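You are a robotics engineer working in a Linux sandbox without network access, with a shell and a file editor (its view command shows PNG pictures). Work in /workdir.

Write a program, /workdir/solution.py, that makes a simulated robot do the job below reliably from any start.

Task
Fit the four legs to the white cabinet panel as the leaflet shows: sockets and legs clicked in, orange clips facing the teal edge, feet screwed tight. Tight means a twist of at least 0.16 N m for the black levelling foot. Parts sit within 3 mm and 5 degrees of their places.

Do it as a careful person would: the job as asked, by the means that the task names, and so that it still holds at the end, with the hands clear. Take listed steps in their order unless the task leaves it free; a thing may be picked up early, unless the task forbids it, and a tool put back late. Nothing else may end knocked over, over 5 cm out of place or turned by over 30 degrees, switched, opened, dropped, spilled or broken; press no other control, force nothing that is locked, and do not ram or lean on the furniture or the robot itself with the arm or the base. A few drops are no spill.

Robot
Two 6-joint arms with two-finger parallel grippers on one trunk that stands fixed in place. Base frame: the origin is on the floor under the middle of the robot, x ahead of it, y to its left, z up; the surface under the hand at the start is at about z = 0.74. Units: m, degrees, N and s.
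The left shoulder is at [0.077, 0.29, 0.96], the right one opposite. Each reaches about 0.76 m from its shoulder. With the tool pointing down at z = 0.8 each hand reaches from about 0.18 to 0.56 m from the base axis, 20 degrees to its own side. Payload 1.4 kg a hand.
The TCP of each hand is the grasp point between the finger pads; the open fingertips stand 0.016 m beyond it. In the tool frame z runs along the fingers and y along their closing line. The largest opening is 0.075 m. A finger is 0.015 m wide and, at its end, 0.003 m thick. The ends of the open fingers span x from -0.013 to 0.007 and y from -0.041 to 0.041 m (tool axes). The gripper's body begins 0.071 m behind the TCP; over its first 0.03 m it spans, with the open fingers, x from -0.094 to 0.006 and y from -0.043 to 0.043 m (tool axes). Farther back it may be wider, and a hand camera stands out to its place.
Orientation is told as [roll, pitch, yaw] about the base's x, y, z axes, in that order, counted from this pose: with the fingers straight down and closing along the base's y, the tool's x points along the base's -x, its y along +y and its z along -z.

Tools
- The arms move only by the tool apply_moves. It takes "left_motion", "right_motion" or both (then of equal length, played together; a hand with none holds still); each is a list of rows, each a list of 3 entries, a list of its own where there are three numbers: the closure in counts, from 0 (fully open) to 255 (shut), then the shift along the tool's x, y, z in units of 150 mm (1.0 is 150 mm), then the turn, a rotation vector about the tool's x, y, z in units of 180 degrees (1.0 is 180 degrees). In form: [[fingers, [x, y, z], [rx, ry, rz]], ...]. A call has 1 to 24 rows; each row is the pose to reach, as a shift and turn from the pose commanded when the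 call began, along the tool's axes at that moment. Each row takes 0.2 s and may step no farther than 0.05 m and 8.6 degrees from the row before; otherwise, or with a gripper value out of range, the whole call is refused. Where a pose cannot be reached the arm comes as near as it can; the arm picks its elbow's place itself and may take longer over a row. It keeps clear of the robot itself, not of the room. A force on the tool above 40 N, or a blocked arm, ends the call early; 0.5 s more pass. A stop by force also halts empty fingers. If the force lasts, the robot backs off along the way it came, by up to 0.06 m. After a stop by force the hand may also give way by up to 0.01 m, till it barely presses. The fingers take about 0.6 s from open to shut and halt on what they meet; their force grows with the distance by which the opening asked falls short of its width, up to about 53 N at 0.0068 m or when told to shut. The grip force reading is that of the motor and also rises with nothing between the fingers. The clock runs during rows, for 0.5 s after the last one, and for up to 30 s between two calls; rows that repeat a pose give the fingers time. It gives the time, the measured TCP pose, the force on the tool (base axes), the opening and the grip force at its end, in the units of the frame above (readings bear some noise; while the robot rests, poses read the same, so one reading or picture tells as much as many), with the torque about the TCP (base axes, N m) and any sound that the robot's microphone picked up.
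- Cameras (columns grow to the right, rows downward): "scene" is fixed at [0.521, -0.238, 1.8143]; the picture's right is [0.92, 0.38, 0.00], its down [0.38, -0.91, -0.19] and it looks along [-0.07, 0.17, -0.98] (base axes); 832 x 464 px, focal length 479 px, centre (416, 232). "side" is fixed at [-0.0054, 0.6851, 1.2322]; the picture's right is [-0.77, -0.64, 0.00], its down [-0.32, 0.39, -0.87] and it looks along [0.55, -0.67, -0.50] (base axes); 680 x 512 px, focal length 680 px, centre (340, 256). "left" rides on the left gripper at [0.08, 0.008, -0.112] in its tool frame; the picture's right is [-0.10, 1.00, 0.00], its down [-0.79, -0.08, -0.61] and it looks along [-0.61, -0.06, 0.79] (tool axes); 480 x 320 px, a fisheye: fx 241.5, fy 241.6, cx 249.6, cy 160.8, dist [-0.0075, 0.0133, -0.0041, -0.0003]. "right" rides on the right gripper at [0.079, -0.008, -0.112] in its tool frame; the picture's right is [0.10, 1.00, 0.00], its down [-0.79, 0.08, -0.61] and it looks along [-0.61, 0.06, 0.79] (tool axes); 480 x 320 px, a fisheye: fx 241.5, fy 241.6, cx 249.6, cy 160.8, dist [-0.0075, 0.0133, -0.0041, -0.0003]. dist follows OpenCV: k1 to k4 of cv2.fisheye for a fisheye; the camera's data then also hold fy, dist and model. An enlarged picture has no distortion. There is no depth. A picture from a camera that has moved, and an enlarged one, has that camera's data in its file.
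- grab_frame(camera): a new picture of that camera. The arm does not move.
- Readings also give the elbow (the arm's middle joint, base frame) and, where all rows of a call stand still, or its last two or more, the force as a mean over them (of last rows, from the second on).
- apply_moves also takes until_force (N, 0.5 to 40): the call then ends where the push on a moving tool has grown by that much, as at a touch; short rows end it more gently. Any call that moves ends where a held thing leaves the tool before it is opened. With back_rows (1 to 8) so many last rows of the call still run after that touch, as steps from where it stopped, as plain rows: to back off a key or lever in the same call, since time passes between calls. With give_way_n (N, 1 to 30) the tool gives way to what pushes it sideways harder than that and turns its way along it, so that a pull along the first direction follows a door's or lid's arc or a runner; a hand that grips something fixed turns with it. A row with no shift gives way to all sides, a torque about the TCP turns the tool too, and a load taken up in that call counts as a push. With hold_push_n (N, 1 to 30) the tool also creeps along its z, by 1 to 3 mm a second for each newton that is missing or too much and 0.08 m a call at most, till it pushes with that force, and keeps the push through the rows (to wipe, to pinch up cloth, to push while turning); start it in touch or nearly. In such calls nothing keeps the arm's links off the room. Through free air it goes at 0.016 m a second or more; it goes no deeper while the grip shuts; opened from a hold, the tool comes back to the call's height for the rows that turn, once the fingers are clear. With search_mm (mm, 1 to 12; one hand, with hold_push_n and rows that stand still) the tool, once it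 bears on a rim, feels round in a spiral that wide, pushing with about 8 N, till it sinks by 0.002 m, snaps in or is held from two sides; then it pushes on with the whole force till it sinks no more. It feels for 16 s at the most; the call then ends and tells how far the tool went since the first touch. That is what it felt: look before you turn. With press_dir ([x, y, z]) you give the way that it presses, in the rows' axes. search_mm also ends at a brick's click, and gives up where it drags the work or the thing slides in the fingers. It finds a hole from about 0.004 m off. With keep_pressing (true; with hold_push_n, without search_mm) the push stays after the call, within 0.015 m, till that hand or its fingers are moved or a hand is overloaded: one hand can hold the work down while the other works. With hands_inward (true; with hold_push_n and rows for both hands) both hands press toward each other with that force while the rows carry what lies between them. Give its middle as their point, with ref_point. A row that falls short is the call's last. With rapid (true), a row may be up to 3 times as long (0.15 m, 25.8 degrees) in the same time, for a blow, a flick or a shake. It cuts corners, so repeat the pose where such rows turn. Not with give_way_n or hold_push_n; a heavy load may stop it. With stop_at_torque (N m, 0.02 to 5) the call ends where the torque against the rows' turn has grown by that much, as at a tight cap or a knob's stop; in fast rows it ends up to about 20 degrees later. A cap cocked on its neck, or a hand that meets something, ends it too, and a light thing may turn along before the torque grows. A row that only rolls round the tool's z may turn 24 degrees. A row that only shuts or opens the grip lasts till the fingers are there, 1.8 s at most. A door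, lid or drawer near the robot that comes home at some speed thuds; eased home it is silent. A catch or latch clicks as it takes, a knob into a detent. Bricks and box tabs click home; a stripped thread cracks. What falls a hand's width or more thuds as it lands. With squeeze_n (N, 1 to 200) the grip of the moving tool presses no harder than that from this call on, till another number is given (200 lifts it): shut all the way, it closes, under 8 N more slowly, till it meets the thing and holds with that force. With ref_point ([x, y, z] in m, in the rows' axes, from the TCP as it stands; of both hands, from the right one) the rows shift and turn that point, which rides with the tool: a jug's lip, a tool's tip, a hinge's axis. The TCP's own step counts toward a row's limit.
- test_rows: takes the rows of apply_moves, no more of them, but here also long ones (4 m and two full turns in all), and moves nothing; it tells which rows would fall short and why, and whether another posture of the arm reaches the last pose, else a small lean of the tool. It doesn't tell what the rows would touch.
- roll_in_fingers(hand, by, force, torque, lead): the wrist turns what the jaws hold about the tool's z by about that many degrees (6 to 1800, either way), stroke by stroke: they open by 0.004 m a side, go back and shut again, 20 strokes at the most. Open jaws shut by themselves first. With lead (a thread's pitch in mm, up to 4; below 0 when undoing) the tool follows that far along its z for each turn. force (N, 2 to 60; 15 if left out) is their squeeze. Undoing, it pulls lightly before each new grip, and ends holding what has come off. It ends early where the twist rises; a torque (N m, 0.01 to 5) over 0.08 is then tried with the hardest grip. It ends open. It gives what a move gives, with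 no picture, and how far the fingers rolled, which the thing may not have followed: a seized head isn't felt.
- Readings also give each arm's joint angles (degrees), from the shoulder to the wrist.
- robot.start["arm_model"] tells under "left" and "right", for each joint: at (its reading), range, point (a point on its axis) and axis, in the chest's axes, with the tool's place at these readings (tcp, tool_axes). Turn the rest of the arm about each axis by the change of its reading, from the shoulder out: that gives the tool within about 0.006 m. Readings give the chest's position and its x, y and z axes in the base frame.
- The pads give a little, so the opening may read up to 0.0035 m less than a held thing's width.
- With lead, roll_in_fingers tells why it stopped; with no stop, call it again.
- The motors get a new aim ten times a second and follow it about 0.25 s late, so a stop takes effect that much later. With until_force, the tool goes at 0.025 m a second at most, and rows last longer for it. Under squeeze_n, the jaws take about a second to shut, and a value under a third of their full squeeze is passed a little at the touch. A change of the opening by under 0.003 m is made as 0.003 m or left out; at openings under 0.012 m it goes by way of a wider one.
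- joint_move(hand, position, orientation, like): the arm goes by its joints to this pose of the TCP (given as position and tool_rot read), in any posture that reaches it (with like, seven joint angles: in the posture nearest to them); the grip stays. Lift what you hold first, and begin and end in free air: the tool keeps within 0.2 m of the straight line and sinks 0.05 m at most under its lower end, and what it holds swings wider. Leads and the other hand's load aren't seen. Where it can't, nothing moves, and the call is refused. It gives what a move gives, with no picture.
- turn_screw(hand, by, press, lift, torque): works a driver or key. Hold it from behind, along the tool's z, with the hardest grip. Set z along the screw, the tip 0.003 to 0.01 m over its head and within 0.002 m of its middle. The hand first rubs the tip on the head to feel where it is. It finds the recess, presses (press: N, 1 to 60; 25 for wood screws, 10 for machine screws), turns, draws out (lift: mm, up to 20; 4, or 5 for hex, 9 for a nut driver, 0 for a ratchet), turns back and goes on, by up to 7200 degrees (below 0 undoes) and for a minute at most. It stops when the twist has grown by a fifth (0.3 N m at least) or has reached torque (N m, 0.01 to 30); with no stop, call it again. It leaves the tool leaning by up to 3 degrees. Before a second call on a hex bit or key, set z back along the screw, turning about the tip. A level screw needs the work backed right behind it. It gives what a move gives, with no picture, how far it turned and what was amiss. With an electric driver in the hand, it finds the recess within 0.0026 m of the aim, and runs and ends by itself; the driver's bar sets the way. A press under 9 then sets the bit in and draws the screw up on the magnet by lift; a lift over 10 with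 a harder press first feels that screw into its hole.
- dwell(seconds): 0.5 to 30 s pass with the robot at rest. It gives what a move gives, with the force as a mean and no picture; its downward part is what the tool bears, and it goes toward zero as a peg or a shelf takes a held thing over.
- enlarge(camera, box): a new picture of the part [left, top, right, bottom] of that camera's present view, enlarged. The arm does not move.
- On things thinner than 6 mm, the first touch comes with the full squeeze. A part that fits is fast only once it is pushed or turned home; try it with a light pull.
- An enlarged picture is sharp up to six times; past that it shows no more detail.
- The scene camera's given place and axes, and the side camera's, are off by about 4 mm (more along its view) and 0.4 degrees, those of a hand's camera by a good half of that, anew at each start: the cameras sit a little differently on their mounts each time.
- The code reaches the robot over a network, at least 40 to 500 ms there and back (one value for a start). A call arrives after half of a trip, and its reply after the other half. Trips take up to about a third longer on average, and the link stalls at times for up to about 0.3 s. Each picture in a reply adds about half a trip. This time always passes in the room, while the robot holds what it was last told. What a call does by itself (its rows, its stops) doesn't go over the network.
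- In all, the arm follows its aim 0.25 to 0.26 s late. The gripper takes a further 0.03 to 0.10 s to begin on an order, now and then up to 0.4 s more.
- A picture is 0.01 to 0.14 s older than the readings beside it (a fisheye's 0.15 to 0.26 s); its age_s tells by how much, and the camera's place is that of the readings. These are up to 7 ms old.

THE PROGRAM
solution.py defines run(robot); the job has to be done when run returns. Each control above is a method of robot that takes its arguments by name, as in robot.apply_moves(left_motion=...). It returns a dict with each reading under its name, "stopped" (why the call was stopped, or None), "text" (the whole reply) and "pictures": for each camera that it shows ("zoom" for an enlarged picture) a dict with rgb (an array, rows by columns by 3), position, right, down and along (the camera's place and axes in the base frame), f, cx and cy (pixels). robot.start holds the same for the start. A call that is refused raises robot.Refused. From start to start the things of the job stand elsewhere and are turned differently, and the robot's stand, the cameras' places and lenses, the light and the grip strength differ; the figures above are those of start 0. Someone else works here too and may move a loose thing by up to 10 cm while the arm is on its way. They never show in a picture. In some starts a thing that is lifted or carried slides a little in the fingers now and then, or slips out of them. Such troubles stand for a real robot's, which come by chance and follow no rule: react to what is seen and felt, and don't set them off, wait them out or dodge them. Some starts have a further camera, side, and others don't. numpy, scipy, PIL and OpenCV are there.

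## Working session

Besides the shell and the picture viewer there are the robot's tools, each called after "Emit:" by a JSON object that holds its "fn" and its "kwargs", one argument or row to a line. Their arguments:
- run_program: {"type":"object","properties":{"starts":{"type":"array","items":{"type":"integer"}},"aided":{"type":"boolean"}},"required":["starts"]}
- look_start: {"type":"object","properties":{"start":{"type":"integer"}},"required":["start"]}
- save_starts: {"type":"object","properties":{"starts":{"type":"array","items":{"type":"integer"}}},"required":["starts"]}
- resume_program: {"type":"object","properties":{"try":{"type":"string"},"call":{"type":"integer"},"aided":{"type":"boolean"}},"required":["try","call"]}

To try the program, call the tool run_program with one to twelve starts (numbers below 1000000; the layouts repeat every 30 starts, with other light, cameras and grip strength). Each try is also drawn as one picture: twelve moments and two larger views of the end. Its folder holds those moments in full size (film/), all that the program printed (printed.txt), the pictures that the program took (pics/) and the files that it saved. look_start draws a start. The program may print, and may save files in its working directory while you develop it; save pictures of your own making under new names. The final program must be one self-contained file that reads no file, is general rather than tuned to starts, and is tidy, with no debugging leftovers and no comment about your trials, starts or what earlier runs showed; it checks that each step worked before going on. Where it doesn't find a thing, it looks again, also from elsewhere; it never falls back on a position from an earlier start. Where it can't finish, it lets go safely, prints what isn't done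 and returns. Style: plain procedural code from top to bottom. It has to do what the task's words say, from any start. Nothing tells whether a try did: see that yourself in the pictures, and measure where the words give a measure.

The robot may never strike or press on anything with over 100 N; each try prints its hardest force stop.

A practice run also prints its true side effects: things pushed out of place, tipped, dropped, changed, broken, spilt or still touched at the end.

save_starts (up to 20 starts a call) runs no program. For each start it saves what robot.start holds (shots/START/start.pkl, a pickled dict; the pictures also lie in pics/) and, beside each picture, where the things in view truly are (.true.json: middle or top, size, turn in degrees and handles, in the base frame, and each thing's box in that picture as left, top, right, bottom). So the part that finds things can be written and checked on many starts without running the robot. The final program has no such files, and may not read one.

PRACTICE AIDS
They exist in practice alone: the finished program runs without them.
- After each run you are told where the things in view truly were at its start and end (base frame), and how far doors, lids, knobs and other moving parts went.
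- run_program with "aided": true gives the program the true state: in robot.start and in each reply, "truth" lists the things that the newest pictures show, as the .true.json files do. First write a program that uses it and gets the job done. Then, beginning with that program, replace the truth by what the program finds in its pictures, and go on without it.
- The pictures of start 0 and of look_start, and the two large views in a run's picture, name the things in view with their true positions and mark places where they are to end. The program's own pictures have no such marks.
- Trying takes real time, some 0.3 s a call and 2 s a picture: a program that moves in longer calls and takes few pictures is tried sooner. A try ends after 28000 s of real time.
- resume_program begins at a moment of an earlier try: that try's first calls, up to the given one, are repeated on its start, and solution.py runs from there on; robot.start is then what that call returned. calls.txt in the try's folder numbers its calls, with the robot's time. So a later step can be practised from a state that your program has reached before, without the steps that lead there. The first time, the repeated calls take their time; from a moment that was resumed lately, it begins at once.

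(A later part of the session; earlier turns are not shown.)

```bash
cd /workdir && sed -n 1,430p src/e_job.py
```

```text
# ---------------------------------------------------------------- moving about

PARK = {"left": np.array([80, -10, 105, 80, 0, 0]) * DEG, "right": np.array([-80, -10, 105, 80, 0, 0]) * DEG}


def apart(first, second):
    """The distance and the angle between two poses."""
    change = vector_of((inverse(first) @ second).reshape(-1, 4, 4)).reshape(np.shape(second)[:-2] + (6,))
    return length(change[..., :3]), length(change[..., 3:])


def follow_route(hand, goal, gap, margin):
    arm = ARM[hand]
    arm["haven"] = None
    if not arm["held"] and gap < gap_of(hand):
        set_fingers(hand, gap)
    for share in (1, 0.6, 0.3):
        way = route(hand, read_angles(hand), goal, gap_of(hand), arm["held"], margin * share)
        if way:
            move(hand, way, share * (0.7 if arm["held"] else 1), rest=2)
            return
    raise Setback(f"no clear way for the {hand} arm")


def park(hand):
    if np.abs(read_angles(hand) - PARK[hand]).max() > 0.1:
        follow_route(hand, PARK[hand], FULL_GAP, 0.04)
        joint_move(hand, PARK[hand])


def travel(hand, tool, gap=0.0, margin=0.025):
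    """Go round all that is in the way to this pose, with the other arm parked; an empty hand opens to the gap."""
    park(HANDS[hand == "left"])
    follow_route(hand, motor_angles(hand, tool), gap, margin)
    ARM[hand]["haven"] = tool
    if ARM[hand]["held"]:
        check_grip(hand)
    else:
        set_fingers(hand, gap)


def straight(start, goal):
    """Poses along a straight line, without its start."""
    change = vector_of(inverse(start) @ goal)
    count = int(max(length(change[:3]) / 0.012, length(change[3:]) / (4 * DEG))) + 1
    return np.array([start @ pose_of(change * share) for share in np.arange(1, count + 1) / count])


def eased(start, waypoints):
    """The same way in joint space, in small steps that begin and end gently, so that the soft arm does not swing."""
    points = np.vstack([start, waypoints])
    along = np.append(0, np.cumsum(np.abs(np.diff(points, axis=0)).max(1) + 1e-9))
    count = max(int(along[-1] / (1.8 * DEG)) + 1, len(waypoints), 4)
    stops = along[-1] * (1 - np.cos(np.linspace(0, np.pi, count + 1)[1:])) / 2
    return np.stack([np.interp(stops, along, angles) for angles in points.T], 1)


def nudge(hand, tool):
    """Go straight to a pose near by, aiming past it by the joints' friction. Returns how far off the tool ends."""
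    q, wanted = read_angles(hand), motor_angles(hand, straight(tool_pose(hand), tool))
    if slack(wanted).min() < -2 * DEG:
        raise Setback(f"the {hand} arm does not reach there")
    lag = np.clip(ARM[hand]["aim"] - q, -1.2 * DEG, 1.2 * DEG)
    lead = np.clip(lag + 3 * (wanted - q), np.minimum(lag, -FRICTION), np.maximum(lag, FRICTION))
    move(hand, eased(ARM[hand]["aim"], wanted + lead), rest=1)
    return tool_pose(hand)[:3, 3] - tool[:3, 3]


def steer(hand, tool, tolerance=0.01):
    """Go straight to a pose near by, and correct till the tool is that near, or in the end almost."""
    for allowance in (0, 0, 0, 0.001, 0.002, 0.003, 0.005, 0.006):
        if length(nudge(hand, tool)) < tolerance + allowance:
            return
    raise Setback(f"the {hand} hand is held up")


def pushing(hand, tool, forces, point=(0, 0, 0)):
    """Motor angles that keep the tool in this pose while the downward push of that point runs through these values."""
    steps = np.concatenate([np.linspace(low, high, int(abs(high - low) / 3) + 2)[1:]
                            for low, high in zip(forces, forces[1:])])
    return np.array([motor_angles(hand, tool, -force * UP, point) for force in steps])


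def relax(hand):
    """Take the push off the tool where it is."""
    drive(hand, [read_angles(hand)], pace=0.7, rest=1)


def check_grip(hand):
    kind = ARM[hand]["held"]["kind"]
    if gap_of(hand) < 0.01:
        ARM[hand]["held"] = None
        raise Setback(f"the {kind} is not in the fingers")
    if not -0.005 < gap_of(hand) - WIDTH[kind] < 0.002:
        raise Setback(f"the {kind} sits badly in the fingers")


def let_go(hand):
    kind, ARM[hand]["held"] = ARM[hand]["held"]["kind"], None
    set_fingers(hand, min(max(OPENING[kind], gap_of(hand) + 0.008), FULL_GAP))


# ---------------------------------------------------------------- looking

MARKS = np.concatenate([top_corners("panel"), HOLES])


def screens():
    """The things behind which loose parts cannot be made out."""
    return JOB["fitted"] + [thing for thing in JOB["fixtures"] if thing["kind"] in ("leaflet", "beam")]


def survey():
    """Look at the whole table from above, with both arms parked."""
    for hand in HANDS:
        park(hand)
    whole = scene_view()
    find_panel(whole)
    JOB["fixtures"] = find_fixtures(whole)
    view = sharp_scene(whole)
    hide(view, JOB["fitted"])
    panel = fit(view, "panel", JOB["panel"]["pose"], (0.005, 0.005, 0.01, 0.003, 0.003, 0.05),
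                (0.003, 0.002, 0.001, 0.001))["pose"]
    if not JOB["scene_lift"]:
        JOB["scene_lift"] = PANEL_TOP - panel[2, 3]
        view["pose"] = shift(z=JOB["scene_lift"]) @ view["pose"]
    move_panel(panel)
    JOB["fixtures"] += find_trunk(view)
    JOB["scene_eye"] = view["pose"][:3, 3]
    hidden = [part for part in JOB["loose"] if part.get("hidden")]
    JOB["loose"] = hidden + parts_in(view, screens() + hidden)


def viewpoints(hand, points, count):
    """Tool poses, as unlike each other as can be, from which the hand's camera takes in these points."""
    chance, trials = JOB["chance"], 12000
    places = points.mean(0) + chance.uniform((-0.2, -0.35, 0.17), (0.08, 0.35, 0.27), (trials, 3))
    tools = shift(*places.T) @ pointing(chance.uniform(-np.pi, np.pi, trials), chance.uniform(-35, 55, trials) * DEG)
    pixels = fisheye_pixels(hand, tools, points)
    tools = tools[((pixels > (85, 20)) & (pixels < (415, 230))).all((1, 2)) & (places[:, 0] > 0.27)]
    tools = tools[slack(motor_angles(hand, tools)) > 8 * DEG]
    q = motor_angles(hand, tools)
    room = clearances(hand, q, hand_balls(0), obstacles())[0]
    free = clearances(hand, q, hand_balls(0), [])[0]
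    roomy = (room >= np.minimum(free, 0.05)).all(1) & (free.min(1) > 0.02)
    tools, q = tools[roomy], q[roomy]
    if not len(q):
        return []
    chosen = [np.argmin(length(q - np.median(q, 0)))]
    while len(chosen) < count:
        chosen.append(np.argmax(length(q[:, None] - q[chosen]).min(1)))
    return tools[chosen]


def solve_errors(hand, sights):
    """Find the arm's errors that best explain how the panel was seen. Returns each sight's miss, in rad."""
    q, on_camera, seen = map(np.array, zip(*sights))

    def misses(shares):
        errors = shares * ERROR_SPREAD
        cameras = true_links(hand, q, errors)[:, 6] @ ARM[hand]["camera"] @ pose_of(errors[18:]) @ on_camera
        return np.append((unit(carry(inverse(cameras) @ JOB["panel"]["pose"], MARKS)) - seen) / 0.002, shares)

    result = least_squares(misses, ARM[hand]["errors"] / ERROR_SPREAD, loss="soft_l1", f_scale=2)
    ARM[hand]["errors"] = result.x * ERROR_SPREAD
    return 0.002 * np.sqrt((result.fun[:-len(ERROR_SPREAD)].reshape(len(q), -1) ** 2).mean(1))


def calibrate(hand):
    """Look at the panel from many sides, to learn how the arm differs from its readings."""
    sights, misses = [], []
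    ARM[hand]["errors"] = np.zeros(len(ERROR_SPREAD))
    corners = carry(JOB["panel"]["pose"], top_corners("panel"))
    for tool in viewpoints(hand, corners, 10):
        travel(hand, tool, margin=0.05)
        view, pose = hand_view(hand, corners, 25), JOB["panel"]["pose"]
        hide(view, [])
        if len(sights) < 3:
            pose = rough_match(view, "panel", pose, 0.07)[0]
        panel = fit(view, "panel", pose, (0.02, 0.02, 0.02, 0.08, 0.08, 0.08),
                    (0.03, 0.03, 0.02, 0.015, 0.01, 0.006, 0.004, 0.002, 0.001, 0.001))
        if panel["share"] > 0.7:
            rays = unit(carry(inverse(view["pose"]) @ panel["pose"], MARKS))
            sights.append((read_angles(hand), view["on_camera"], rays))
            misses = solve_errors(hand, sights)
    if np.sum(np.less(misses, 0.005)) < 8:
        raise Setback(f"the {hand} hand's pictures of the panel do not agree")
    ARM[hand]["known"] = True


def look_at(hand, part):
    """Find a loose part anew with the hand's camera."""
    kind, centre = part["kind"], middle(part["kind"], part["pose"])
    view = hand_view(hand, outline(part), 30)
    hide(view, [other for other in JOB["loose"] + JOB["fitted"] if other is not part])
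    seen = match(view, kind, centre, 0.014, [part["pose"]])
    if not is_seen(seen) and (seen["share"] < 0.7 or seen["outline"] < 25):
        JOB["misses"].append(centre)
        part["hidden"] = False
        raise Setback(f"the {kind} is not where it was")
    part["pose"] = seen["pose"]


def held_part(hand):
    held = ARM[hand]["held"]
    return {"kind": held["kind"], "pose": tool_pose(hand) @ held["grip"]}


def look_in_hand(hand):
    """See how the part sits in the fingers, where it can slide and swing but not move sideways."""
    part, tool = held_part(hand), tool_pose(hand)
    kind, grip = part["kind"], ARM[hand]["held"]["grip"]
    view = hand_view(hand, outline(part), 25)
    view["plain"] = False
    hide(view, [])
    spread = np.array([0.004, 0.001, 0.004, 0.02, 0.04, 0.1 if kind == "clip" else 0.02])
    guesses = [tool @ shift(x, 0, z) @ spin("y", swing * DEG) @ grip for swing in range(-24, 25, 6)
               for x, z in ((0, 0), (-0.007, 0), (0.007, 0), (0, -0.007), (0, 0.007))]

    def likelihood(trial):
        slid = length(middle(kind, trial["pose"]) - middle(kind, part["pose"]))
        return trial["share"] - apart(part["pose"], trial["pose"])[1] / (60 * DEG) - slid / 0.2

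    seen = max((fit(view, kind, guess, spread, (0.004, 0.003, 0.002, 0.002, 0.001, 0.001), tool[:3, :3])
                for guess in guesses), key=likelihood)
    if seen["share"] > 0.55 and seen["outline"] > 25:
        seen = fit(view, kind, seen["pose"], spread * (1, 1, 1, 1, 2.5, 1), (0.002, 0.001, 0.001), tool[:3, :3])
        ARM[hand]["held"]["grip"] = inverse(tool) @ seen["pose"]


def stack_at(hole):
    return [part for part in JOB["fitted"] if part["hole"] == hole]


def look_at_panel(hand, hole):
    """A picture of a hole and what stands in it, and how far the panel is off as this arm sees it from here."""
    panel = JOB["panel"]["pose"]
    marks = np.vstack([circle(0.09, 0, 8), 0.13 * UP * bool(stack_at(hole))])
    view = hand_view(hand, carry(panel, HOLES[hole] + marks))
    view["plain"] = False
    if ARM[hand]["held"]:
        view["hidden"].append(project(view, outline(held_part(hand))))
    hide(view, JOB["loose"] + JOB["fitted"])
    seen = fit(view, "panel", panel, (0.005, 0.005, 0.002, 0.015, 0.015, 0.03),
               (0.01, 0.007, 0.005, 0.003, 0.002, 0.001))
    if (1 - seen["share"]) * seen["outline"] > 4 + 0.2 * seen["outline"]:
        raise Setback("the panel is not where it was")
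    return view, seen["pose"] @ inverse(panel)


def see_fitted(view, part, poses, spread):
    """The best fit of a fitted part from these guesses. One that is missing before it is fast is struck off."""
    hide(view, [other for other in JOB["loose"] + JOB["fitted"]
                if other.get("hole") != part["hole"] or other["kind"] != part["kind"] and top_of(other) > top_of(part)])
    seen = max((fit(view, part["kind"], pose, spread, (0.006, 0.004, 0.003, 0.002, 0.001, 0.001)) for pose in poses),
               key=lambda trial: trial["merit"])
    aside = carry(inverse(poses[0]), middle(part["kind"], seen["pose"]))[:2]
    if seen["outline"] > (45 if part["fast"] else 20) and seen["share"] < 0.55 or length(aside) > 0.007:
        part["doubts"] += 1
        if part["doubts"] > 1 and not part["fast"]:
            JOB["fitted"] = [other for other in JOB["fitted"] if other is not part]
        raise Setback(f"the {part['kind']} does not stand in its place")
    return seen


def top_of(part):
    return SEAT[part["kind"]] + HEIGHT[part["kind"]]


def look_at_hole(hand, hole):
    """How far the panel is off as this arm sees it from here, and how far the hole or the top of what stands in it."""
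    view, change = look_at_panel(hand, hole)
    point = carry(JOB["panel"]["pose"], HOLES[hole])
    found = carry(change, point)
    if stack_at(hole):
        part = max(stack_at(hole), key=top_of)
        spread = (0.001, 0.001, 0.001, 0.02, 0.02, 0.01) if part["fast"] else (0.002, 0.002, 0.006, 0.05, 0.05, 0.01)
        seen = see_fitted(view, part, [change @ part["pose"]], spread)["pose"]
        point, found = (carry(pose, HEIGHT[part["kind"]] * UP) for pose in (part["pose"], seen))
    return change, shift(*found) @ spin("z", heading(change)) @ shift(*-point)


def look_at_clip(hand, clip):
    """See which way a fitted clip faces. Returns how far the panel is off from here, and whether the clip showed well."""
    view, change = look_at_panel(hand, clip["hole"])
    guesses = change @ clip["pose"] @ spin("z", np.arange(0, 360, 12) * DEG)
    seen = see_fitted(view, clip, guesses, (0.001, 0.001, 0.003, 0.02, 0.02, 0.2))
    if seen["outline"] > 30:
        clip["pose"] = clip["pose"] @ spin("z", heading(inverse(guesses[0]) @ seen["pose"]))
    return change, seen["outline"] > 60 and seen["share"] > 0.7


def look_over(points):
    """Take a hand to where its camera best sees these points. Returns which hand, or None."""
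    options = []
    for hand in HANDS:
        for tool in viewpoints(hand, points, 16):
            eye = carry(tool, ARM[hand]["camera"][:3, 3])
            options.append((in_sight(eye, points).mean() - length(eye - points.mean(0)), hand, tool))
    if not options:
        return None
    _, hand, tool = max(options, key=lambda option: option[0])
    travel(hand, tool, margin=0.04)
    return hand


def search(kind):
    """Look over the table with the hands' cameras, first where the scene camera is blind, till such a part is found."""
    patch = np.stack(np.meshgrid(*[np.linspace(-0.08, 0.08, 5)] * 2, 0.0), -1).reshape(-1, 3)
    points = np.stack(np.meshgrid(np.arange(0.15, 0.81, 0.02), np.arange(-0.6, 0.6, 0.02), TABLE + 0.02), -1)
    points = points.reshape(-1, 3)[on_table(points.reshape(-1, 3), 0.01)]
    points = points[[not any(covers(thing, point) for thing in obstacles()) for point in points]]
    blind = ~in_sight(JOB["scene_eye"], points - (0.02, 0, 0)) | ~in_sight(JOB["scene_eye"], points + (0.02, 0, 0))
    needs = 1.0 + 5 * blind + JOB["chance"].uniform(0, JOB["setbacks"], len(points))
    near = np.abs(points[:, None] - points).max(-1) < 0.085
    while needs.sum() > 30:
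        index = np.argmax(near @ needs)
        needs[near[index]] = 0
        hand = look_over(points[near[index]])
        if hand:
            view = hand_view(hand, points[index] + 1.5 * patch)
            found = [dict(part, hidden=True) for part in parts_in(view, screens() + JOB["loose"])
                     if part["kind"] == kind and part["share"] > 0.78]
            JOB["loose"] += found
            if found:
                return


# ---------------------------------------------------------------- handling loose parts

def squared_up(grip):
    """A part's pose in the tool frame once the closing fingers have laid its axis midway between them."""
    x, y, z = grip[:3, 2]
    grip = (spin("x", np.arcsin(y) * np.sign(z)) if abs(z) > 0.7 else spin("z", -np.arcsin(y) * np.sign(x))) @ grip
    return shift(y=-grip[1, 3]) @ grip


def pick(hand, part, tools, costs):
    """Take the part with the best of these grips, as seen from close by. Returns whether one of them fits."""
    kind, looked = part["kind"], False
    for _ in range(4):
        turns = apart(tool_pose(hand), part["pose"] @ tools)[1]
        cost, index = best_of(picking_costs(hand, part, tools, costs) + 8 * looked * np.minimum(turns, 0.5))
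        if np.isinf(cost):
            return False
        tool = part["pose"] @ tools[index]
        if looked and turns[index] < 15 * DEG:
            break
        travel(hand, tool @ shift(z=-HOVER), OPENING[kind])
        look_at(hand, part)
        looked = True
    else:
        raise Setback(f"the {kind} does not lie still")
    JOB["misses"].append(middle(kind, part["pose"]))
    if apart(tool_pose(hand), tool @ shift(z=-HOVER))[1] > 3 * DEG:
        steer(hand, tool @ shift(z=-HOVER), 0.005)
    if kind == "clip":
        tool = shift(z=-0.002) @ tool
    steer(hand, tool @ shift(z=-0.02), 0.002)
    steer(hand, tool, 0.0015)
    grip = inverse(tool_pose(hand)) @ part["pose"]
    set_fingers(hand, 0)
    if not -0.005 < gap_of(hand) - WIDTH[kind] < 0.002:
        set_fingers(hand, FULL_GAP if gap_of(hand) > WIDTH[kind] else OPENING[kind])
        steer(hand, tool @ shift(z=-HOVER), 0.01)
        raise Setback(f"the fingers missed the {kind}")
    JOB["misses"].pop()
    ARM[hand]["held"] = {"kind": kind, "grip": squared_up(grip), "from": part["pose"]}
    JOB["loose"] = [other for other in JOB["loose"] if other is not part]
    steer(hand, shift(z=LIFT) @ tool, 0.007)
    steer(hand, shift(z=LIFT) @ tool @ shift(z=-0.03), 0.01)
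    check_grip(hand)
    return True


def put_down(hand, wished=()):
    """Put the held part down as wished, or else where it suits the grip, if need be from just above that place."""
    held = ARM[hand]["held"]
    kind = held["kind"]
    spots = [*wished, *(spot["pose"] for spot in free_spots({"kind": kind, "pose": held["from"]}))]
    if not any(covers(thing, held["from"][:3, 3]) for thing in JOB["fitted"]):
        spots.append(held["from"])
    turns = spin("z", np.arange(0, 1 if kind == "clip" else 360, 5) * DEG)
    for above, pose in ((above, pose) for above in (0, 0.005, 0.012, 0.025) for pose in spots):
        raised = {"kind": kind, "pose": shift(z=above) @ pose}
        cost, index = best_of(picking_costs(hand, raised, turns @ inverse(held["grip"])))
        if np.isfinite(cost):
            break
    else:
        raise Setback(f"there is no place to put the {kind} down")
    travel(hand, shift(z=LIFT) @ raised["pose"] @ turns[index] @ inverse(held["grip"]) @ shift(z=-0.03))
    look_in_hand(hand)
    tool = raised["pose"] @ turns[index] @ inverse(held["grip"])
    steer(hand, shift(z=LIFT) @ tool, 0.003)
    steer(hand, shift(z=-0.002) @ tool, 0.004)
    let_go(hand)
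    JOB["loose"].append({"kind": kind, "pose": pose})
    steer(hand, tool @ shift(z=-HOVER), 0.01)


def drag(hand, part, tool, way, fingertip):
    """Draw a part along the table with the shut fingertips; where one is given, that corner bears on its top."""
    travel(hand, shift(z=0.02) @ tool @ shift(z=-HOVER))
    before = middle(part["kind"], part["pose"])
    look_at(hand, part)
    tool = shift(*(middle(part["kind"], part["pose"]) - before)[:2]) @ tool
    steer(hand, shift(z=0.03) @ tool, 0.002)
    steer(hand, tool, 0.002)
    for step in np.linspace(0, DRAG, 5):
        pulled = shift(*step * way) @ tool
        if fingertip is None:
            steer(hand, shift(*0.2 * step * way) @ pulled, 0.005)
        else:
            move(hand, [motor_angles(hand, shift(z=-0.005) @ pulled, 4 * (0.3 * way - UP), fingertip)], 0.2, rest=1)
    part.update(pose=shift(*DRAG * way) @ part["pose"], hidden=False)
    relax(hand)
    steer(hand, shift(z=0.03) @ pulled)


# ---------------------------------------------------------------- fitting

def insert(hand, hole):
    """Put the held part in at this hole, or on what stands there, and let go of it."""
    held, snaps = ARM[hand]["held"], JOB["snaps"]
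    kind = held["kind"]
    top = RIM[kind] - SEAT[kind]
    turns = spin("z", np.arange(0, 1 if kind == "clip" else 360, 5) * DEG)
    look_in_hand(hand)
```

```bash
cd /workdir && sed -n 431,900p src/e_job.py
```

```text
    for attempt in range(3):
        tools = turns @ inverse(held["grip"])
        cost, index = best_of(placing_costs(hand, kind, hole, tools))
        if np.isinf(cost):
            break
        travel(hand, shift(z=top + 0.03) @ seat(kind, hole) @ tools[index])
        look_in_hand(hand)
        tool = turns[index] @ inverse(held["grip"])
        if np.isinf(placing_costs(hand, kind, hole, tool[None])[0]) and apart(tool, tools[index])[1] > 2 * DEG:
            continue
        tool = look_at_hole(hand, hole)[1] @ seat(kind, hole) @ tool
        for peck in range(5 + 3 * attempt):
            aside = shift(*0.0014 * np.sqrt(peck) * spin("z", 2.4 * peck + attempt)[:3, 0])
            if enters(hand, aside @ shift(z=top) @ tool) and sinks(hand, tool, snaps):
                relax(hand)
                JOB["fitted"].append({"kind": kind, "pose": seat(kind, hole), "hole": hole, "doubts": 0,
                                      "presses": 0, "turned": 0.0, "fast": JOB["snaps"] > snaps})
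                let_go(hand)
                steer(hand, shift(z=top + 0.03) @ tool, 0.012)
                return
        steer(hand, shift(z=top + 0.03) @ tool, 0.01)
        check_grip(hand)
    raise Setback(f"the {kind} does not go in")


def lean_on(hand, tool, force):
    """From about this pose, push down with that force. Returns how far below the pose the tool gets."""
    lag = ARM[hand]["aim"] - motor_angles(hand, tool)
    drive(hand, lag + pushing(hand, tool, (0, force)), 0.6, rest=2)
    return tool[2, 3] - tool_pose(hand)[2, 3]


def enters(hand, tool):
    """Set the held part on the rim, where the tool has this pose, and push lightly. Returns whether it gives way."""
    steer(hand, shift(z=0.005) @ tool, 0.003)
    for _ in range(4):
        miss = nudge(hand, shift(z=-0.001) @ tool)
        if length(miss[:2]) < 0.001 and miss[2] < 0.001 or miss[2] < -0.003:
            break
    if lean_on(hand, tool, 8 if ARM[hand]["held"]["kind"] == "socket" else 5) > 0.0035:
        return True
    relax(hand)
    return False


def sinks(hand, tool, snaps):
    """Bring a part that has entered down toward its seat, where the tool has this pose. Returns whether it goes."""
    kind = ARM[hand]["held"]["kind"]
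    if kind == "socket":
        press(hand, tool, snaps)
        return True
    offset = tool_pose(hand)[:3, 3] - tool[:3, 3]
    tool, goal = shift(*offset[:2] / 2) @ tool, 0.007 if kind == "leg" else 0.0
    for level in np.linspace(offset[2], goal, int(max(offset[2], 0) / 0.02) + 2)[1:]:
        if nudge(hand, shift(z=level) @ tool)[2] > 0.004 and lean_on(hand, shift(z=level) @ tool, 4) < -0.005:
            relax(hand)
            return False
    return True


def press(hand, tool, snaps, fingertip=None):
    """Press down ever harder, easing off each time, till there is one more snap than this.

    A fingertip on a leg is free to drift and tilt the leg, so each push is aimed against that.
    """
    rest, against = 0, np.zeros(2)
    for force in (14, 18, 22, 26, 30, 35):
        if JOB["snaps"] > snaps:
            return
        aim = shift(*against, tool_pose(hand)[2, 3] - tool[2, 3] - 0.002) @ tool
        stopped = drive(hand, pushing(hand, aim, (rest, force, force, force, 6), fingertip or (0, 0, 0)), 0.8)
        rest = 0 if stopped else 6
        if fingertip:
            against = np.clip(against + 0.8 * (tool - tool_pose(hand))[:2, 3], -0.015, 0.015)


FROM_ABOVE = ((0.008, 0), (0.05, 0))


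def reach_for(part, tools, costs, gap, ways):
    """Bring the better hand near a fitted part, for the best of these poses. Returns the hand and that pose."""
    tools = part["pose"] @ tools
    rated = np.array([rate(hand, tools, gap, obstacles(), ways, costs(hand, tools)) for hand in HANDS])
    cost, (side, *index) = best_of(rated)
    if np.isinf(cost):
        raise Setback(f"the {part['kind']} cannot be reached")
    hand, tool = HANDS[side], tools[tuple(index)]
    travel(hand, shift(z=ways[-1][0]) @ tool @ shift(z=-ways[-1][1]), gap)
    return hand, tool


def click_socket(socket):
    """Take hold of a socket that stands in its hole and press it home."""
    (tools, costs), snaps = grips("socket"), JOB["snaps"]
    hand, tool = reach_for(socket, tools, lambda hand, tools: costs + strain(hand, tools, 26), OPENING["socket"], FROM_ABOVE)
    tool = look_at_hole(hand, socket["hole"])[1] @ tool
    steer(hand, shift(z=0.012) @ tool, 0.002)
    nudge(hand, shift(z=-0.002) @ tool)
    set_fingers(hand, 0)
    press(hand, tool, snaps)
    relax(hand)
    socket["fast"] = JOB["snaps"] > snaps
    set_fingers(hand, OPENING["socket"])
    steer(hand, shift(z=0.04) @ tool, 0.01)
    if not socket["fast"]:
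        raise Setback("the socket does not click in")


def click_leg(leg):
    """Set a leg upright in its socket and press it home with the shut fingertips."""
    snaps, tilts = JOB["snaps"], np.arange(-35, 76, 5) * DEG
    if leg["presses"] == 3:
        pull_out(leg)
        raise Setback("the leg was taken out again")
    tools = shift(z=HEIGHT["leg"]) @ pointing(np.arange(0, 360, 10)[:, None] * DEG, tilts)
    tools = tools @ shift(-np.clip(0.05 * tilts, -0.008, 0.007), 0, -0.016)
    hand, tool = reach_for(leg, tools, lambda hand, tools: strain(hand, tools, 26) - tools[..., 2, 2] ** 2, 0, FROM_ABOVE)
    fingertip = tuple(carry(inverse(tool) @ leg["pose"], HEIGHT["leg"] * UP))
    upright, leaning = (change @ tool for change in look_at_hole(hand, leg["hole"]))
    steer(hand, shift(z=0.012) @ leaning, 0.002)
    nudge(hand, shift(z=-0.002) @ leaning)
    press(hand, upright, snaps, fingertip)
    relax(hand)
    leg.update(fast=JOB["snaps"] > snaps, presses=leg["presses"] + 1)
    steer(hand, shift(z=0.04) @ upright, 0.01)
    if not leg["fast"]:
        raise Setback("the leg does not click in")


def pull_out(leg):
    """Lift a leg out of its socket."""
    tools, costs = grips("leg")
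    hand, tool = reach_for(leg, tools, lambda hand, tools: costs, OPENING["leg"], ((0, 0), (0.03, 0), (0.06, 0)))
    grip = inverse(tool) @ leg["pose"]
    tool = look_at_hole(hand, leg["hole"])[1] @ tool
    steer(hand, shift(z=0.035) @ tool, 0.0015)
    steer(hand, tool, 0.002)
    set_fingers(hand, 0)
    ARM[hand]["held"] = {"kind": "leg", "grip": grip, "from": leg["pose"]}
    check_grip(hand)
    JOB["fitted"] = [other for other in JOB["fitted"] if other is not leg]
    steer(hand, shift(z=0.06) @ tool)


def best_strokes(foot):
    """The hand and the run of poses round the foot, clockwise from above, that turn it best."""
    tools, costs = grips("foot", True)
    tools, best = seat("foot", foot["hole"]) @ tools[::-1], (np.inf,)
    for hand in HANDS:
        rated = rate(hand, tools, OPENING["foot"], obstacles(), ((0, 0), (-0.012, 0), (0.035, 0)), costs)
        for count in range(4, 23):
            runs = np.max([np.roll(rated, -step, 0) for step in range(count)], 0) + 40 / (count - 1)
            cost, (first, style) = best_of(runs)
            if cost < best[0]:
                best = cost, hand, np.roll(tools, -first, 0)[:count, style]
    if np.isinf(best[0]):
        raise Setback("the foot cannot be turned")
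    return best[1:]


def travel_down(angle):
    """How far a foot goes down its thread, which is three turns long, when it is turned by that much."""
    return PITCH * np.minimum(angle / (2 * np.pi), 3)


def screw_tight(foot):
    """Turn the foot down stroke by stroke, slowly toward the end, till two strokes in turn meet a firm twist."""
    hand, tools = best_strokes(foot)
    travel(hand, shift(z=0.035) @ tools[0], OPENING["foot"])
    change = look_at_hole(hand, foot["hole"])[1]
    tools, axis, firm = change @ tools, change @ foot["pose"], 0
    first = travel_down(foot["turned"])
    while firm < 2:
        if foot["turned"] > 5 * 360 * DEG:
            raise Setback("the foot does not come tight")
        left = 2.7 * 360 * DEG - foot["turned"]
        step = 7.5 * DEG if left > 30 * DEG and not firm else 2 * DEG
        span = min((len(tools) - 1) * 7.5 * DEG, 22 * step, left if step > 2 * DEG else np.inf)
        angles = np.linspace(0, span, int(np.ceil(span / step - 1e-6)) + 1)
        sinking = shift(z=first - travel_down(foot["turned"] + angles))
        stroke = sinking @ axis @ spin("z", -angles) @ inverse(axis) @ tools[0]
        steer(hand, stroke[0], 0.0015)
        set_fingers(hand, 0)
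        if abs(gap_of(hand) - WIDTH["foot"]) > 0.004:
            set_fingers(hand, OPENING["foot"])
            raise Setback("the fingers missed the foot")
        start, aims = tool_pose(hand), motor_angles(hand, stroke, -3 * UP)
        move(hand, aims[:1])
        stopped = drive(hand, aims[1:], rest=1, stop_at_torque=0.22)
        turned = -vector_of(tool_pose(hand) @ inverse(start))[5]
        foot["turned"] += turned
        firm = firm + 1 if stopped and (not firm or turned < 10 * DEG) else 1 if stopped else 0
        relax(hand)
        set_fingers(hand, OPENING["foot"])
        move(hand, motor_angles(hand, stroke[:int(turned / angles[1]) + 1][::-1][::int(7.5 * DEG / step)]))
    foot["fast"] = True
    steer(hand, shift(z=0.035) @ tools[0], 0.01)


def turn_clip(clip):
    """Turn a fitted clip on its leg toward the teal edge."""
    home, others = seat("clip", clip["hole"]), obstacles(clip)
    turn = home @ spin("z", -np.clip(askew(clip), -30 * DEG, 30 * DEG)) @ inverse(home)
    (tools, costs), ways = grips("clip", True), ((0, 0), (0, 0.025), (0, 0.05), (0, 0.08))

    def turning_costs(hand, tools):
        return rate(hand, turn @ tools, OPENING["clip"], others, ways, rate(hand, tools, WIDTH["clip"], others, costs=costs))

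    hand, tool = reach_for(clip, tools, turning_costs, OPENING["clip"], ways)
    grip = inverse(clip["pose"]) @ tool
    change = look_at_clip(hand, clip)[0]
    tool = change @ clip["pose"] @ grip
    steer(hand, tool @ shift(z=-0.02), 0.002)
    steer(hand, tool, 0.0012)
    set_fingers(hand, 0)
    clip["pose"] = clip["pose"] @ spin("z", -np.clip(askew(clip), -35 * DEG, 35 * DEG))
    tool = change @ clip["pose"] @ grip
    nudge(hand, tool)
    set_fingers(hand, OPENING["clip"])
    steer(hand, tool @ shift(z=-0.05))


def askew(clip):
    return heading(inverse(JOB["panel"]["pose"]) @ clip["pose"])


def face_edge(clip):
    """See that a fitted clip faces the teal edge, and turn it where it does not."""
    for attempt in range(7):
        hand = look_over(carry(clip["pose"], box_corners(BOXES["clip"][1])))
        if hand and look_at_clip(hand, clip)[1]:
            if abs(askew(clip)) < (2 + 0.2 * attempt) * DEG:
                clip["fast"] = True
                return
            turn_clip(clip)
    raise Setback("the clip is not seen to face the teal edge")


def fit_part(kind, hole):
    """Get a part of this kind to the hole and make it fast, going on from wherever that stands."""
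    for turn in range(8):
        for part in stack_at(hole):
            if part["kind"] == kind:
                if not part["fast"]:
                    {"socket": click_socket, "leg": click_leg, "clip": face_edge, "foot": screw_tight}[kind](part)
                return
        loose, fitted = (sum(part["kind"] == kind for part in JOB[place]) for place in ("loose", "fitted"))
        time_to_look = turn == 0 and JOB["setbacks"] % 3 == (2 if fitted else 0)
        if not loose or time_to_look and loose + fitted < NEEDED[kind]:
            search(kind)
        plan = choose(kind, hole)
        if not plan:
            for part in JOB["loose"]:
                part["hidden"] = part.get("hidden") and part["kind"] != kind
            raise Setback(f"no {kind} can be reached")
        hand = plan["hand"]
        if "way" in plan:
            drag(hand, plan["part"], plan["tool"], plan["way"], plan["fingertip"])
            survey()
        elif pick(hand, plan["part"], plan["tools"], plan["costs"]):
            if "spot" in plan:
                put_down(hand, [plan["spot"]["pose"]])
            else:
                insert(hand, hole)
    raise Setback(f"no good grip on a {kind} was found")


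def withdraw(hand):
    """Take the hand off whatever it touches, straight back to where it last stood free."""
    arm = ARM[hand]
    haven, arm["haven"] = arm["haven"], None
    if gap_of(hand) < 0.01:
        arm["held"] = None
    if haven is not None and apart(tool_pose(hand), haven)[0] > 0.015:
        relax(hand)
        if arm["fingers"] == 255 and gap_of(hand) > 0.01 and not arm["held"]:
            set_fingers(hand, min(gap_of(hand) + 0.015, FULL_GAP))
        nudge(hand, haven)


def start_afresh():
    """Draw the hands back, put down what they hold and look at the table anew."""
    for hand in HANDS:
        withdraw(hand)
        if ARM[hand]["held"]:
            put_down(hand)
    survey()


def persist(step, *arguments):
    """Try a step till it works, each try from a fresh look at the table. Returns whether it did."""
    for JOB["setbacks"] in range(9):
        try:
            start_afresh()
            step(*arguments)
            return True
        except (Setback, JOB["robot"].Refused) as trouble:
            print(f"Setback: {trouble}.")
    return False


def begin(robot):
    """Note where the cameras sit on the hands, and park both arms."""
    JOB.update(robot=robot, readings=robot.start, chance=np.random.default_rng(0), snaps=0, scene_lift=0.0,
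               panel={"kind": "panel", "pose": np.eye(4)}, fixtures=[], loose=[], fitted=[], misses=[])
    for hand in HANDS:
        picture = robot.start["pictures"][hand]
        ARM[hand] = {"errors": np.zeros(len(ERROR_SPREAD)), "fingers": 0, "held": None, "haven": None, "known": False,
                     "camera": inverse(read_pose(hand)) @ camera_pose(picture),
                     "lens": np.array([picture["f"], picture["cx"], picture["cy"]])}
    for hand in HANDS:
        joint_move(hand, PARK[hand])


def fitting_order():
    """The leaflet's steps, each from the farthest hole to the nearest; holes 2 and 3 lie by the teal edge."""
    places = carry(JOB["panel"]["pose"], HOLES)
    holes = np.argsort(-np.min([length(places - SHOULDER[hand]) for hand in HANDS], 0))
    return [(kind, int(hole)) for kind in ("socket", "leg", "clip", "foot") for hole in holes if kind != "clip" or hole > 1]


def calibrate_arms():
    for hand in HANDS:
        if not ARM[hand]["known"]:
            calibrate(hand)


def check_clips():
    """See that the clips have kept their way while the feet were screwed on."""
    for part in JOB["fitted"]:
        if part["kind"] == "clip":
            face_edge(part)


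def leave():
    """See that the hands have let go of everything."""
    if any(ARM[hand]["held"] for hand in HANDS):
        raise Setback("a hand is not empty")


def run(robot):
    begin(robot)
    if not persist(calibrate_arms):
        print("Nothing is done: the work could not be seen well enough.")
        return
    todo = fitting_order()
    while todo and persist(fit_part, *todo[0]):
        todo.pop(0)
    undone = [f"the {kind} at hole {hole}" for kind, hole in todo]
    if not todo and not persist(check_clips):
        undone.append("the way that the clips face")
    persist(leave)
    print("Not done: " + ", ".join(undone) if undone else "All done.")
```

```bash
cd /workdir && cat src/z_dev.py && cat ed.py lg.sh && ls runs | tail -20
```

```text
# ================================================================ development only
import pickle, time, os, traceback
from PIL import Image
DEV = {"n": 0, "truth": {}, "t0": time.time()}
NAMES = {'socket': 'black leg socket', 'leg': 'grey cabinet leg', 'clip': 'orange plinth clip', 'foot': 'black levelling foot', 'panel': 'white cabinet panel'}
np.set_printoptions(precision=1, suppress=True, linewidth=200)
def log(*a):
    open("log.txt", "a").write(f"{DEV['n']} " + " ".join(str(x) for x in a) + "\n")
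def hook(name):
    def deco(f):
        old = globals()[name]
        globals()[name] = lambda *a, **k: f(old, *a, **k)
    return deco
@hook("ask")
def _(old, control, **k):
    r = old(control, **k); DEV["n"] += 1
    if control == "dwell": log("   dwell")
    if "truth" in r and r.get("pictures"): DEV["truth"] = r["truth"]
    extra = [f"{a}: {v}" for a, v in r.items() if not a.startswith(('left_', 'right_', 'chest', 'time', 'text', 'truth', 'pictures', 'stopped', 'stops', 'taken')) and 'joints allow' not in a and 'times; it' not in a]
    if extra or r.get("stopped"): log("   !", r.get("stopped") or "", extra or "")
    return r
def near_truth(kind, point):
    T = [t for t in DEV["truth"] if t["name"] == NAMES[kind]]
    return min(T, key=lambda t: length(np.array(t["centre"]) - point)) if T else None
def centre_of(part):
    return middle(part["kind"], part["pose"]) if part["kind"] != "clip" else carry(part["pose"], (0.009, 0, 0.008))
def versus(part):
    t = near_truth(part["kind"], centre_of(part))
    if not t: return ""
    return f"err{(centre_of(part) - t['centre'] - DEV.get('off', 0)) * 1000} tilt {tilt_of(part['pose']):.0f}/{t.get('tilt')}" + (
        f" head {wrap(heading(part['pose']) - (t['yaw'] - 90) * DEG) / DEG:.1f}" if part["kind"] == "clip" else "")
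def keep(view, name, things):
    im = np.ascontiguousarray(view["rgb"].astype(np.uint8))
    if "open" in view: im[view["open"] < 0.5, 2] = 160
    for t in things:
        if t["kind"] in HEIGHT:
            for p in visible_edges(view, t["kind"], t["pose"], 0.002)[1]: cv2.circle(im, (int(p[0]), int(p[1])), 1, (0, 255, 0), -1)
    Image.fromarray(im).save(f"z_{DEV['n']:04d}_{name}.jpg", quality=88)
    if name != "survey":
        v = {k: x for k, x in view.items() if k not in ("grey", "panel", "clip")}; v["rgb"] = v["rgb"].astype(np.uint8); v["open"] = v["open"].astype(np.uint8)
        pickle.dump((v, things, DEV["truth"], state()), open(f"z_{DEV['n']:04d}_{name}.pkl", "wb"))
def state():
    return {"JOB": {k: v for k, v in JOB.items() if k not in ("robot", "readings")}, "ARM": ARM, "off": DEV.get("off", 0), "n": DEV["n"],
            "readings": {k: v for k, v in JOB["readings"].items() if k not in ("pictures", "truth", "text")}}
@hook("hand_view")
def _(old, *a):
    DEV["view"] = old(*a); return DEV["view"]
@hook("sharp_scene")
def _(old, *a):
    DEV["whole_truth"] = DEV["truth"]; DEV["view"] = old(*a); return DEV["view"]
@hook("fit")
def _(old, *a):
    r = old(*a); DEV.setdefault("fits", []).append(r); return r
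@hook("survey")
def _(old):
    old(); DEV["truth"] = DEV["whole_truth"]; pickle.dump((DEV["truth"], state()), open(f"s_{DEV['n']:04d}.pkl", "wb"))
    t = near_truth("panel", 0)
    if t: DEV["off"] = (carry(JOB["panel"]["pose"], (0.003, 0, 0)) - t["centre"]) * (1, 1, 0)
    log("survey", "".join(sorted(p["kind"][0] for p in JOB["loose"])), "panel", JOB["panel"]["pose"][:2, 3] * 1000, round(heading(JOB["panel"]["pose"]) / DEG, 1), "off", DEV.get("off", 0) * 1000)
    keep(DEV["view"], "survey", JOB["loose"] + JOB["fitted"] + [JOB["panel"]])
@hook("solve_errors")
def _(old, hand, sights):
    r = old(hand, sights); DEV["cal"] = r; return r
@hook("calibrate")
def _(old, hand):
    try: old(hand)
    finally: log("calibrate", hand, DEV.get("cal", 0) * 1000)
@hook("match")
def _(old, *a):
    DEV["match"] = old(*a); return DEV["match"]
@hook("look_at")
def _(old, hand, part):
    before = dict(part)
    try: old(hand, part)
    finally:
        m = DEV["match"]; log("  look_at", f"share {m['share']:.2f} found {m['outline']:.0f} moved", (centre_of(m) - centre_of(before)) * 1000, f"{np.arccos(np.clip(m['pose'][:3,2]@before['pose'][:3,2],-1,1))/DEG:.0f}deg", versus(m)); keep(DEV["view"], "at", [m])
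@hook("look_in_hand")
def _(old, hand, *a):
    before = held_part(hand); DEV["fits"] = []; r = old(hand, *a); m = min(DEV["fits"], key=lambda f: np.abs(f["pose"] - held_part(hand)["pose"]).sum()); R = tool_pose(hand)[:3, :3]
    log("  in_hand", f"share {m['share']:.2f} found {m['outline']:.0f} moved", R.T @ (centre_of(m) - centre_of(before)) * 1000, R.T @ vector_of(m["pose"] @ inverse(before["pose"]))[3:] / DEG, versus(m))
    keep(DEV["view"], "hand", [m]); return r
@hook("look_at_hole")
def _(old, hand, hole, *a):
    DEV["fits"] = []
    try: return old(hand, hole, *a)
    finally:
        m = DEV["fits"][0]; d = carry(m["pose"], HOLES[hole]) - carry(JOB["panel"]["pose"], HOLES[hole])
        log("  at_hole", f"share {m['share']:.2f} found {m['outline']:.0f} moved", d * 1000, vector_of(m["pose"] @ inverse(JOB["panel"]["pose"]))[3:] / DEG,
            *[f"| {p['kind']} {p['share']:.2f} {p['outline']:.0f} top {(carry(inverse(m['pose']), carry(p['pose'], HEIGHT[p['kind']] * UP)) - HOLES[hole] - (SEAT[p['kind']] + HEIGHT[p['kind']]) * UP) * 1000} tilt {tilt_of(inverse(m['pose']) @ p['pose']):.1f}" for p in DEV["fits"][1:]])
        keep(DEV["view"], "hole", DEV["fits"][1:] + [m])
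@hook("choose")
def _(old, kind, hole):
    p = old(kind, hole)
    if not p: return p
    log(" plan", p["hand"], f"{p['cost']:.1f}", middle(kind, p["part"]["pose"]) * 1000, f"tilt {tilt_of(p['part']['pose']):.0f}", f"drag {p['way'][:2]*10} tool tilt {np.arccos(-p['tool'][2,2])/DEG:.0f}" if "way" in p else f"stage {p['spot']['pose'][:2,3]*1000}" if "spot" in p else ""); return p
@hook("steer")
def _(old, hand, tool, *a):
    n = DEV["n"]; old(hand, tool, *a)
    if DEV.get("verbose"): log("    steer", DEV["n"] - n, (tool_pose(hand)[:3, 3] - tool[:3, 3]) * 1000, f"{apart(tool_pose(hand), tool)[1] / DEG:.1f}deg lag", (ARM[hand]["aim"] - read_angles(hand)) / DEG)
@hook("set_fingers")
def _(old, hand, gap):
    n = DEV["n"]; old(hand, gap)
    if gap == 0 and DEV["n"] > n and gap_of(hand) > 0.002 and not DEV.get("screwing"): log("  shut", gap_of(hand), f"tilt {np.arccos(-tool_pose(hand)[2,2])/DEG:.0f}")
@hook("enters")
def _(old, hand, tool):
    r = old(hand, tool); log("  enters", r, (tool_pose(hand)[:3, 3] - tool[:3, 3]) * 1000, f"tilt {np.arccos(-tool[2,2])/DEG:.0f}"); return r
@hook("sinks")
def _(old, hand, tool, snaps):
    r = old(hand, tool, snaps); log("  sinks", r, (tool_pose(hand)[:3, 3] - tool[:3, 3]) * 1000); return r
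@hook("look_at_clip")
def _(old, hand, clip):
    DEV["fits"] = []
    try: return old(hand, clip)
    finally:
        m = max(DEV["fits"][1:] or DEV["fits"], key=lambda f: f["merit"]); P = DEV["fits"][0]
        log("  at_clip", f"panel {P['share']:.2f} {P['outline']} clip {m['share']:.2f} {m['outline']} askew {heading(inverse(P['pose']) @ m['pose']) / DEG:.1f}", (carry(inverse(P["pose"]), m["pose"][:3, 3]) - HOLES[clip["hole"]]) * 1000, versus(m))
        keep(DEV["view"], "clip", [m, P])
@hook("parts_in")
def _(old, view, known):
    r = old(view, known)
    if "on_camera" in view: log("  search", [(p["kind"], (middle(p["kind"], p["pose"]) * 1000).round().tolist(), round(p["share"], 2)) for p in r]); keep(view, "search", r)
    return r
@hook("pushing")
def _(old, hand, tool, forces, *a):
    log("   push", max(forces), (tool_pose(hand)[:3, 3] - DEV.get("press", tool)[:3, 3]) * 1000); return old(hand, tool, forces, *a)
@hook("press")
def _(old, hand, tool, *a):
    DEV["press"] = tool
    try: return old(hand, tool, *a)
    finally: DEV.pop("press"); log("   pressed", (tool_pose(hand)[:3, 3] - tool[:3, 3]) * 1000, f"tilt {np.arccos(-tool[2,2])/DEG:.0f}")
@hook("drive")
def _(old, hand, *a, **k):
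    start = tool_pose(hand); r = old(hand, *a, **k)
    if "stop_at_torque" in k: log("   stroke", f"{-vector_of(tool_pose(hand) @ inverse(start))[5] / DEG:.0f}", "z", round(tool_pose(hand)[2, 3] * 1000, 1), "T", reading(hand, "torque")[2], "F", reading(hand, "wrist_force"))
    return r
@hook("screw_tight")
def _(old, foot):
    DEV["screwing"] = True
    try: old(foot)
    finally: DEV["screwing"] = False; log("  turned", round(foot.get("turned", 0) / DEG))
@hook("persist")
def _(old, step, *a):
    def logged(*a):
        log("STEP", a, "t", round(time.time() - DEV["t0"]))
        pickle.dump(state(), open(f"state_{DEV['n']:04d}.pkl", "wb"))
        if DEV["n"] >= DEV.get("stop", 1e9): raise KeyboardInterrupt
        step(*a)
    return old(logged, *a)
def print(*a):
    log("PRINT", *a); tb = traceback.format_exc().strip().split("\n")
    if len(tb) > 2: log("      via", " > ".join(l.split(" in ")[-1] for l in tb if l.strip().startswith("File") and l.split(" in ")[-1] not in ("_", "<lambda>", "logged")))
    import builtins; builtins.print(DEV["n"], *a)
@hook("run")
def _(old, robot):
    try:
        if not DEV.get("resume") and "script" in DEV:
            begin(robot); persist(calibrate_arms); survey(); return DEV["script"]()
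        if not DEV.get("resume"): return old(robot)
        S = pickle.load(open(DEV["resume"], "rb")); S = S[-1] if isinstance(S, tuple) else S; JOB.update(S["JOB"], robot=robot, readings=S["readings"]); ARM.update(S["ARM"]); [a.setdefault("haven", None) for a in ARM.values()]; [(p.setdefault("presses", 0), p.setdefault("turned", 0.0)) for p in JOB["fitted"]]; DEV.update(off=S["off"], n=S["n"])
        if DEV.get("survey"): survey()
        if "script" in DEV: return DEV["script"]()
        todo = [s for s in fitting_order() if not any((p["kind"], p["hole"]) == s and p.get("fast") for p in JOB["fitted"])]
        while todo and persist(fit_part, *todo[0]): todo.pop(0)
        if not todo: persist(check_clips)
        persist(leave)
    except KeyboardInterrupt: pass
    finally: log("END t", round(time.time() - DEV["t0"]))
import re
def sub(path, old, new, count=1):
    path='/workdir/src/'+path; s=open(path).read()
    assert s.count(old)>=1, (path, old[:60]); assert count!=1 or s.count(old)==1, ('many',old[:60])
    open(path,'w').write(s.replace(old,new))
def func(path, name, new):
    path='/workdir/src/'+path; s=open(path).read()
    m=re.search(r'^def '+name+r'\(.*?(?=\n\n\n|\n?\Z)', s, re.S|re.M); assert m, name
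    s=s[:m.start()]+new.strip('\n')+s[m.end():] if new.strip() else s[:m.start()]+s[m.end()+3:]
    open(path,'w').write(s)
#!/bin/bash
# lg.sh run [from] [to]
grep -v "   push\|dwell" /workdir/runs/$1/log.txt | awk -v a=${2:-0} -v b=${3:-99999} '$1>=a && $1<=b' | sed 's/the commanded pose is now the measured one//; s/  */ /g; s/\[ /[/g' | cut -c1-170
034_start60
034_start68
034_start91
034_start95
034_start96
034_start97
035_start0
036_start68
036_start95
037_start125
037_start127
037_start74
037_start77
037_start81
037_start85
037_start86
037_start98
038_start81
039_start81
040_start81
```

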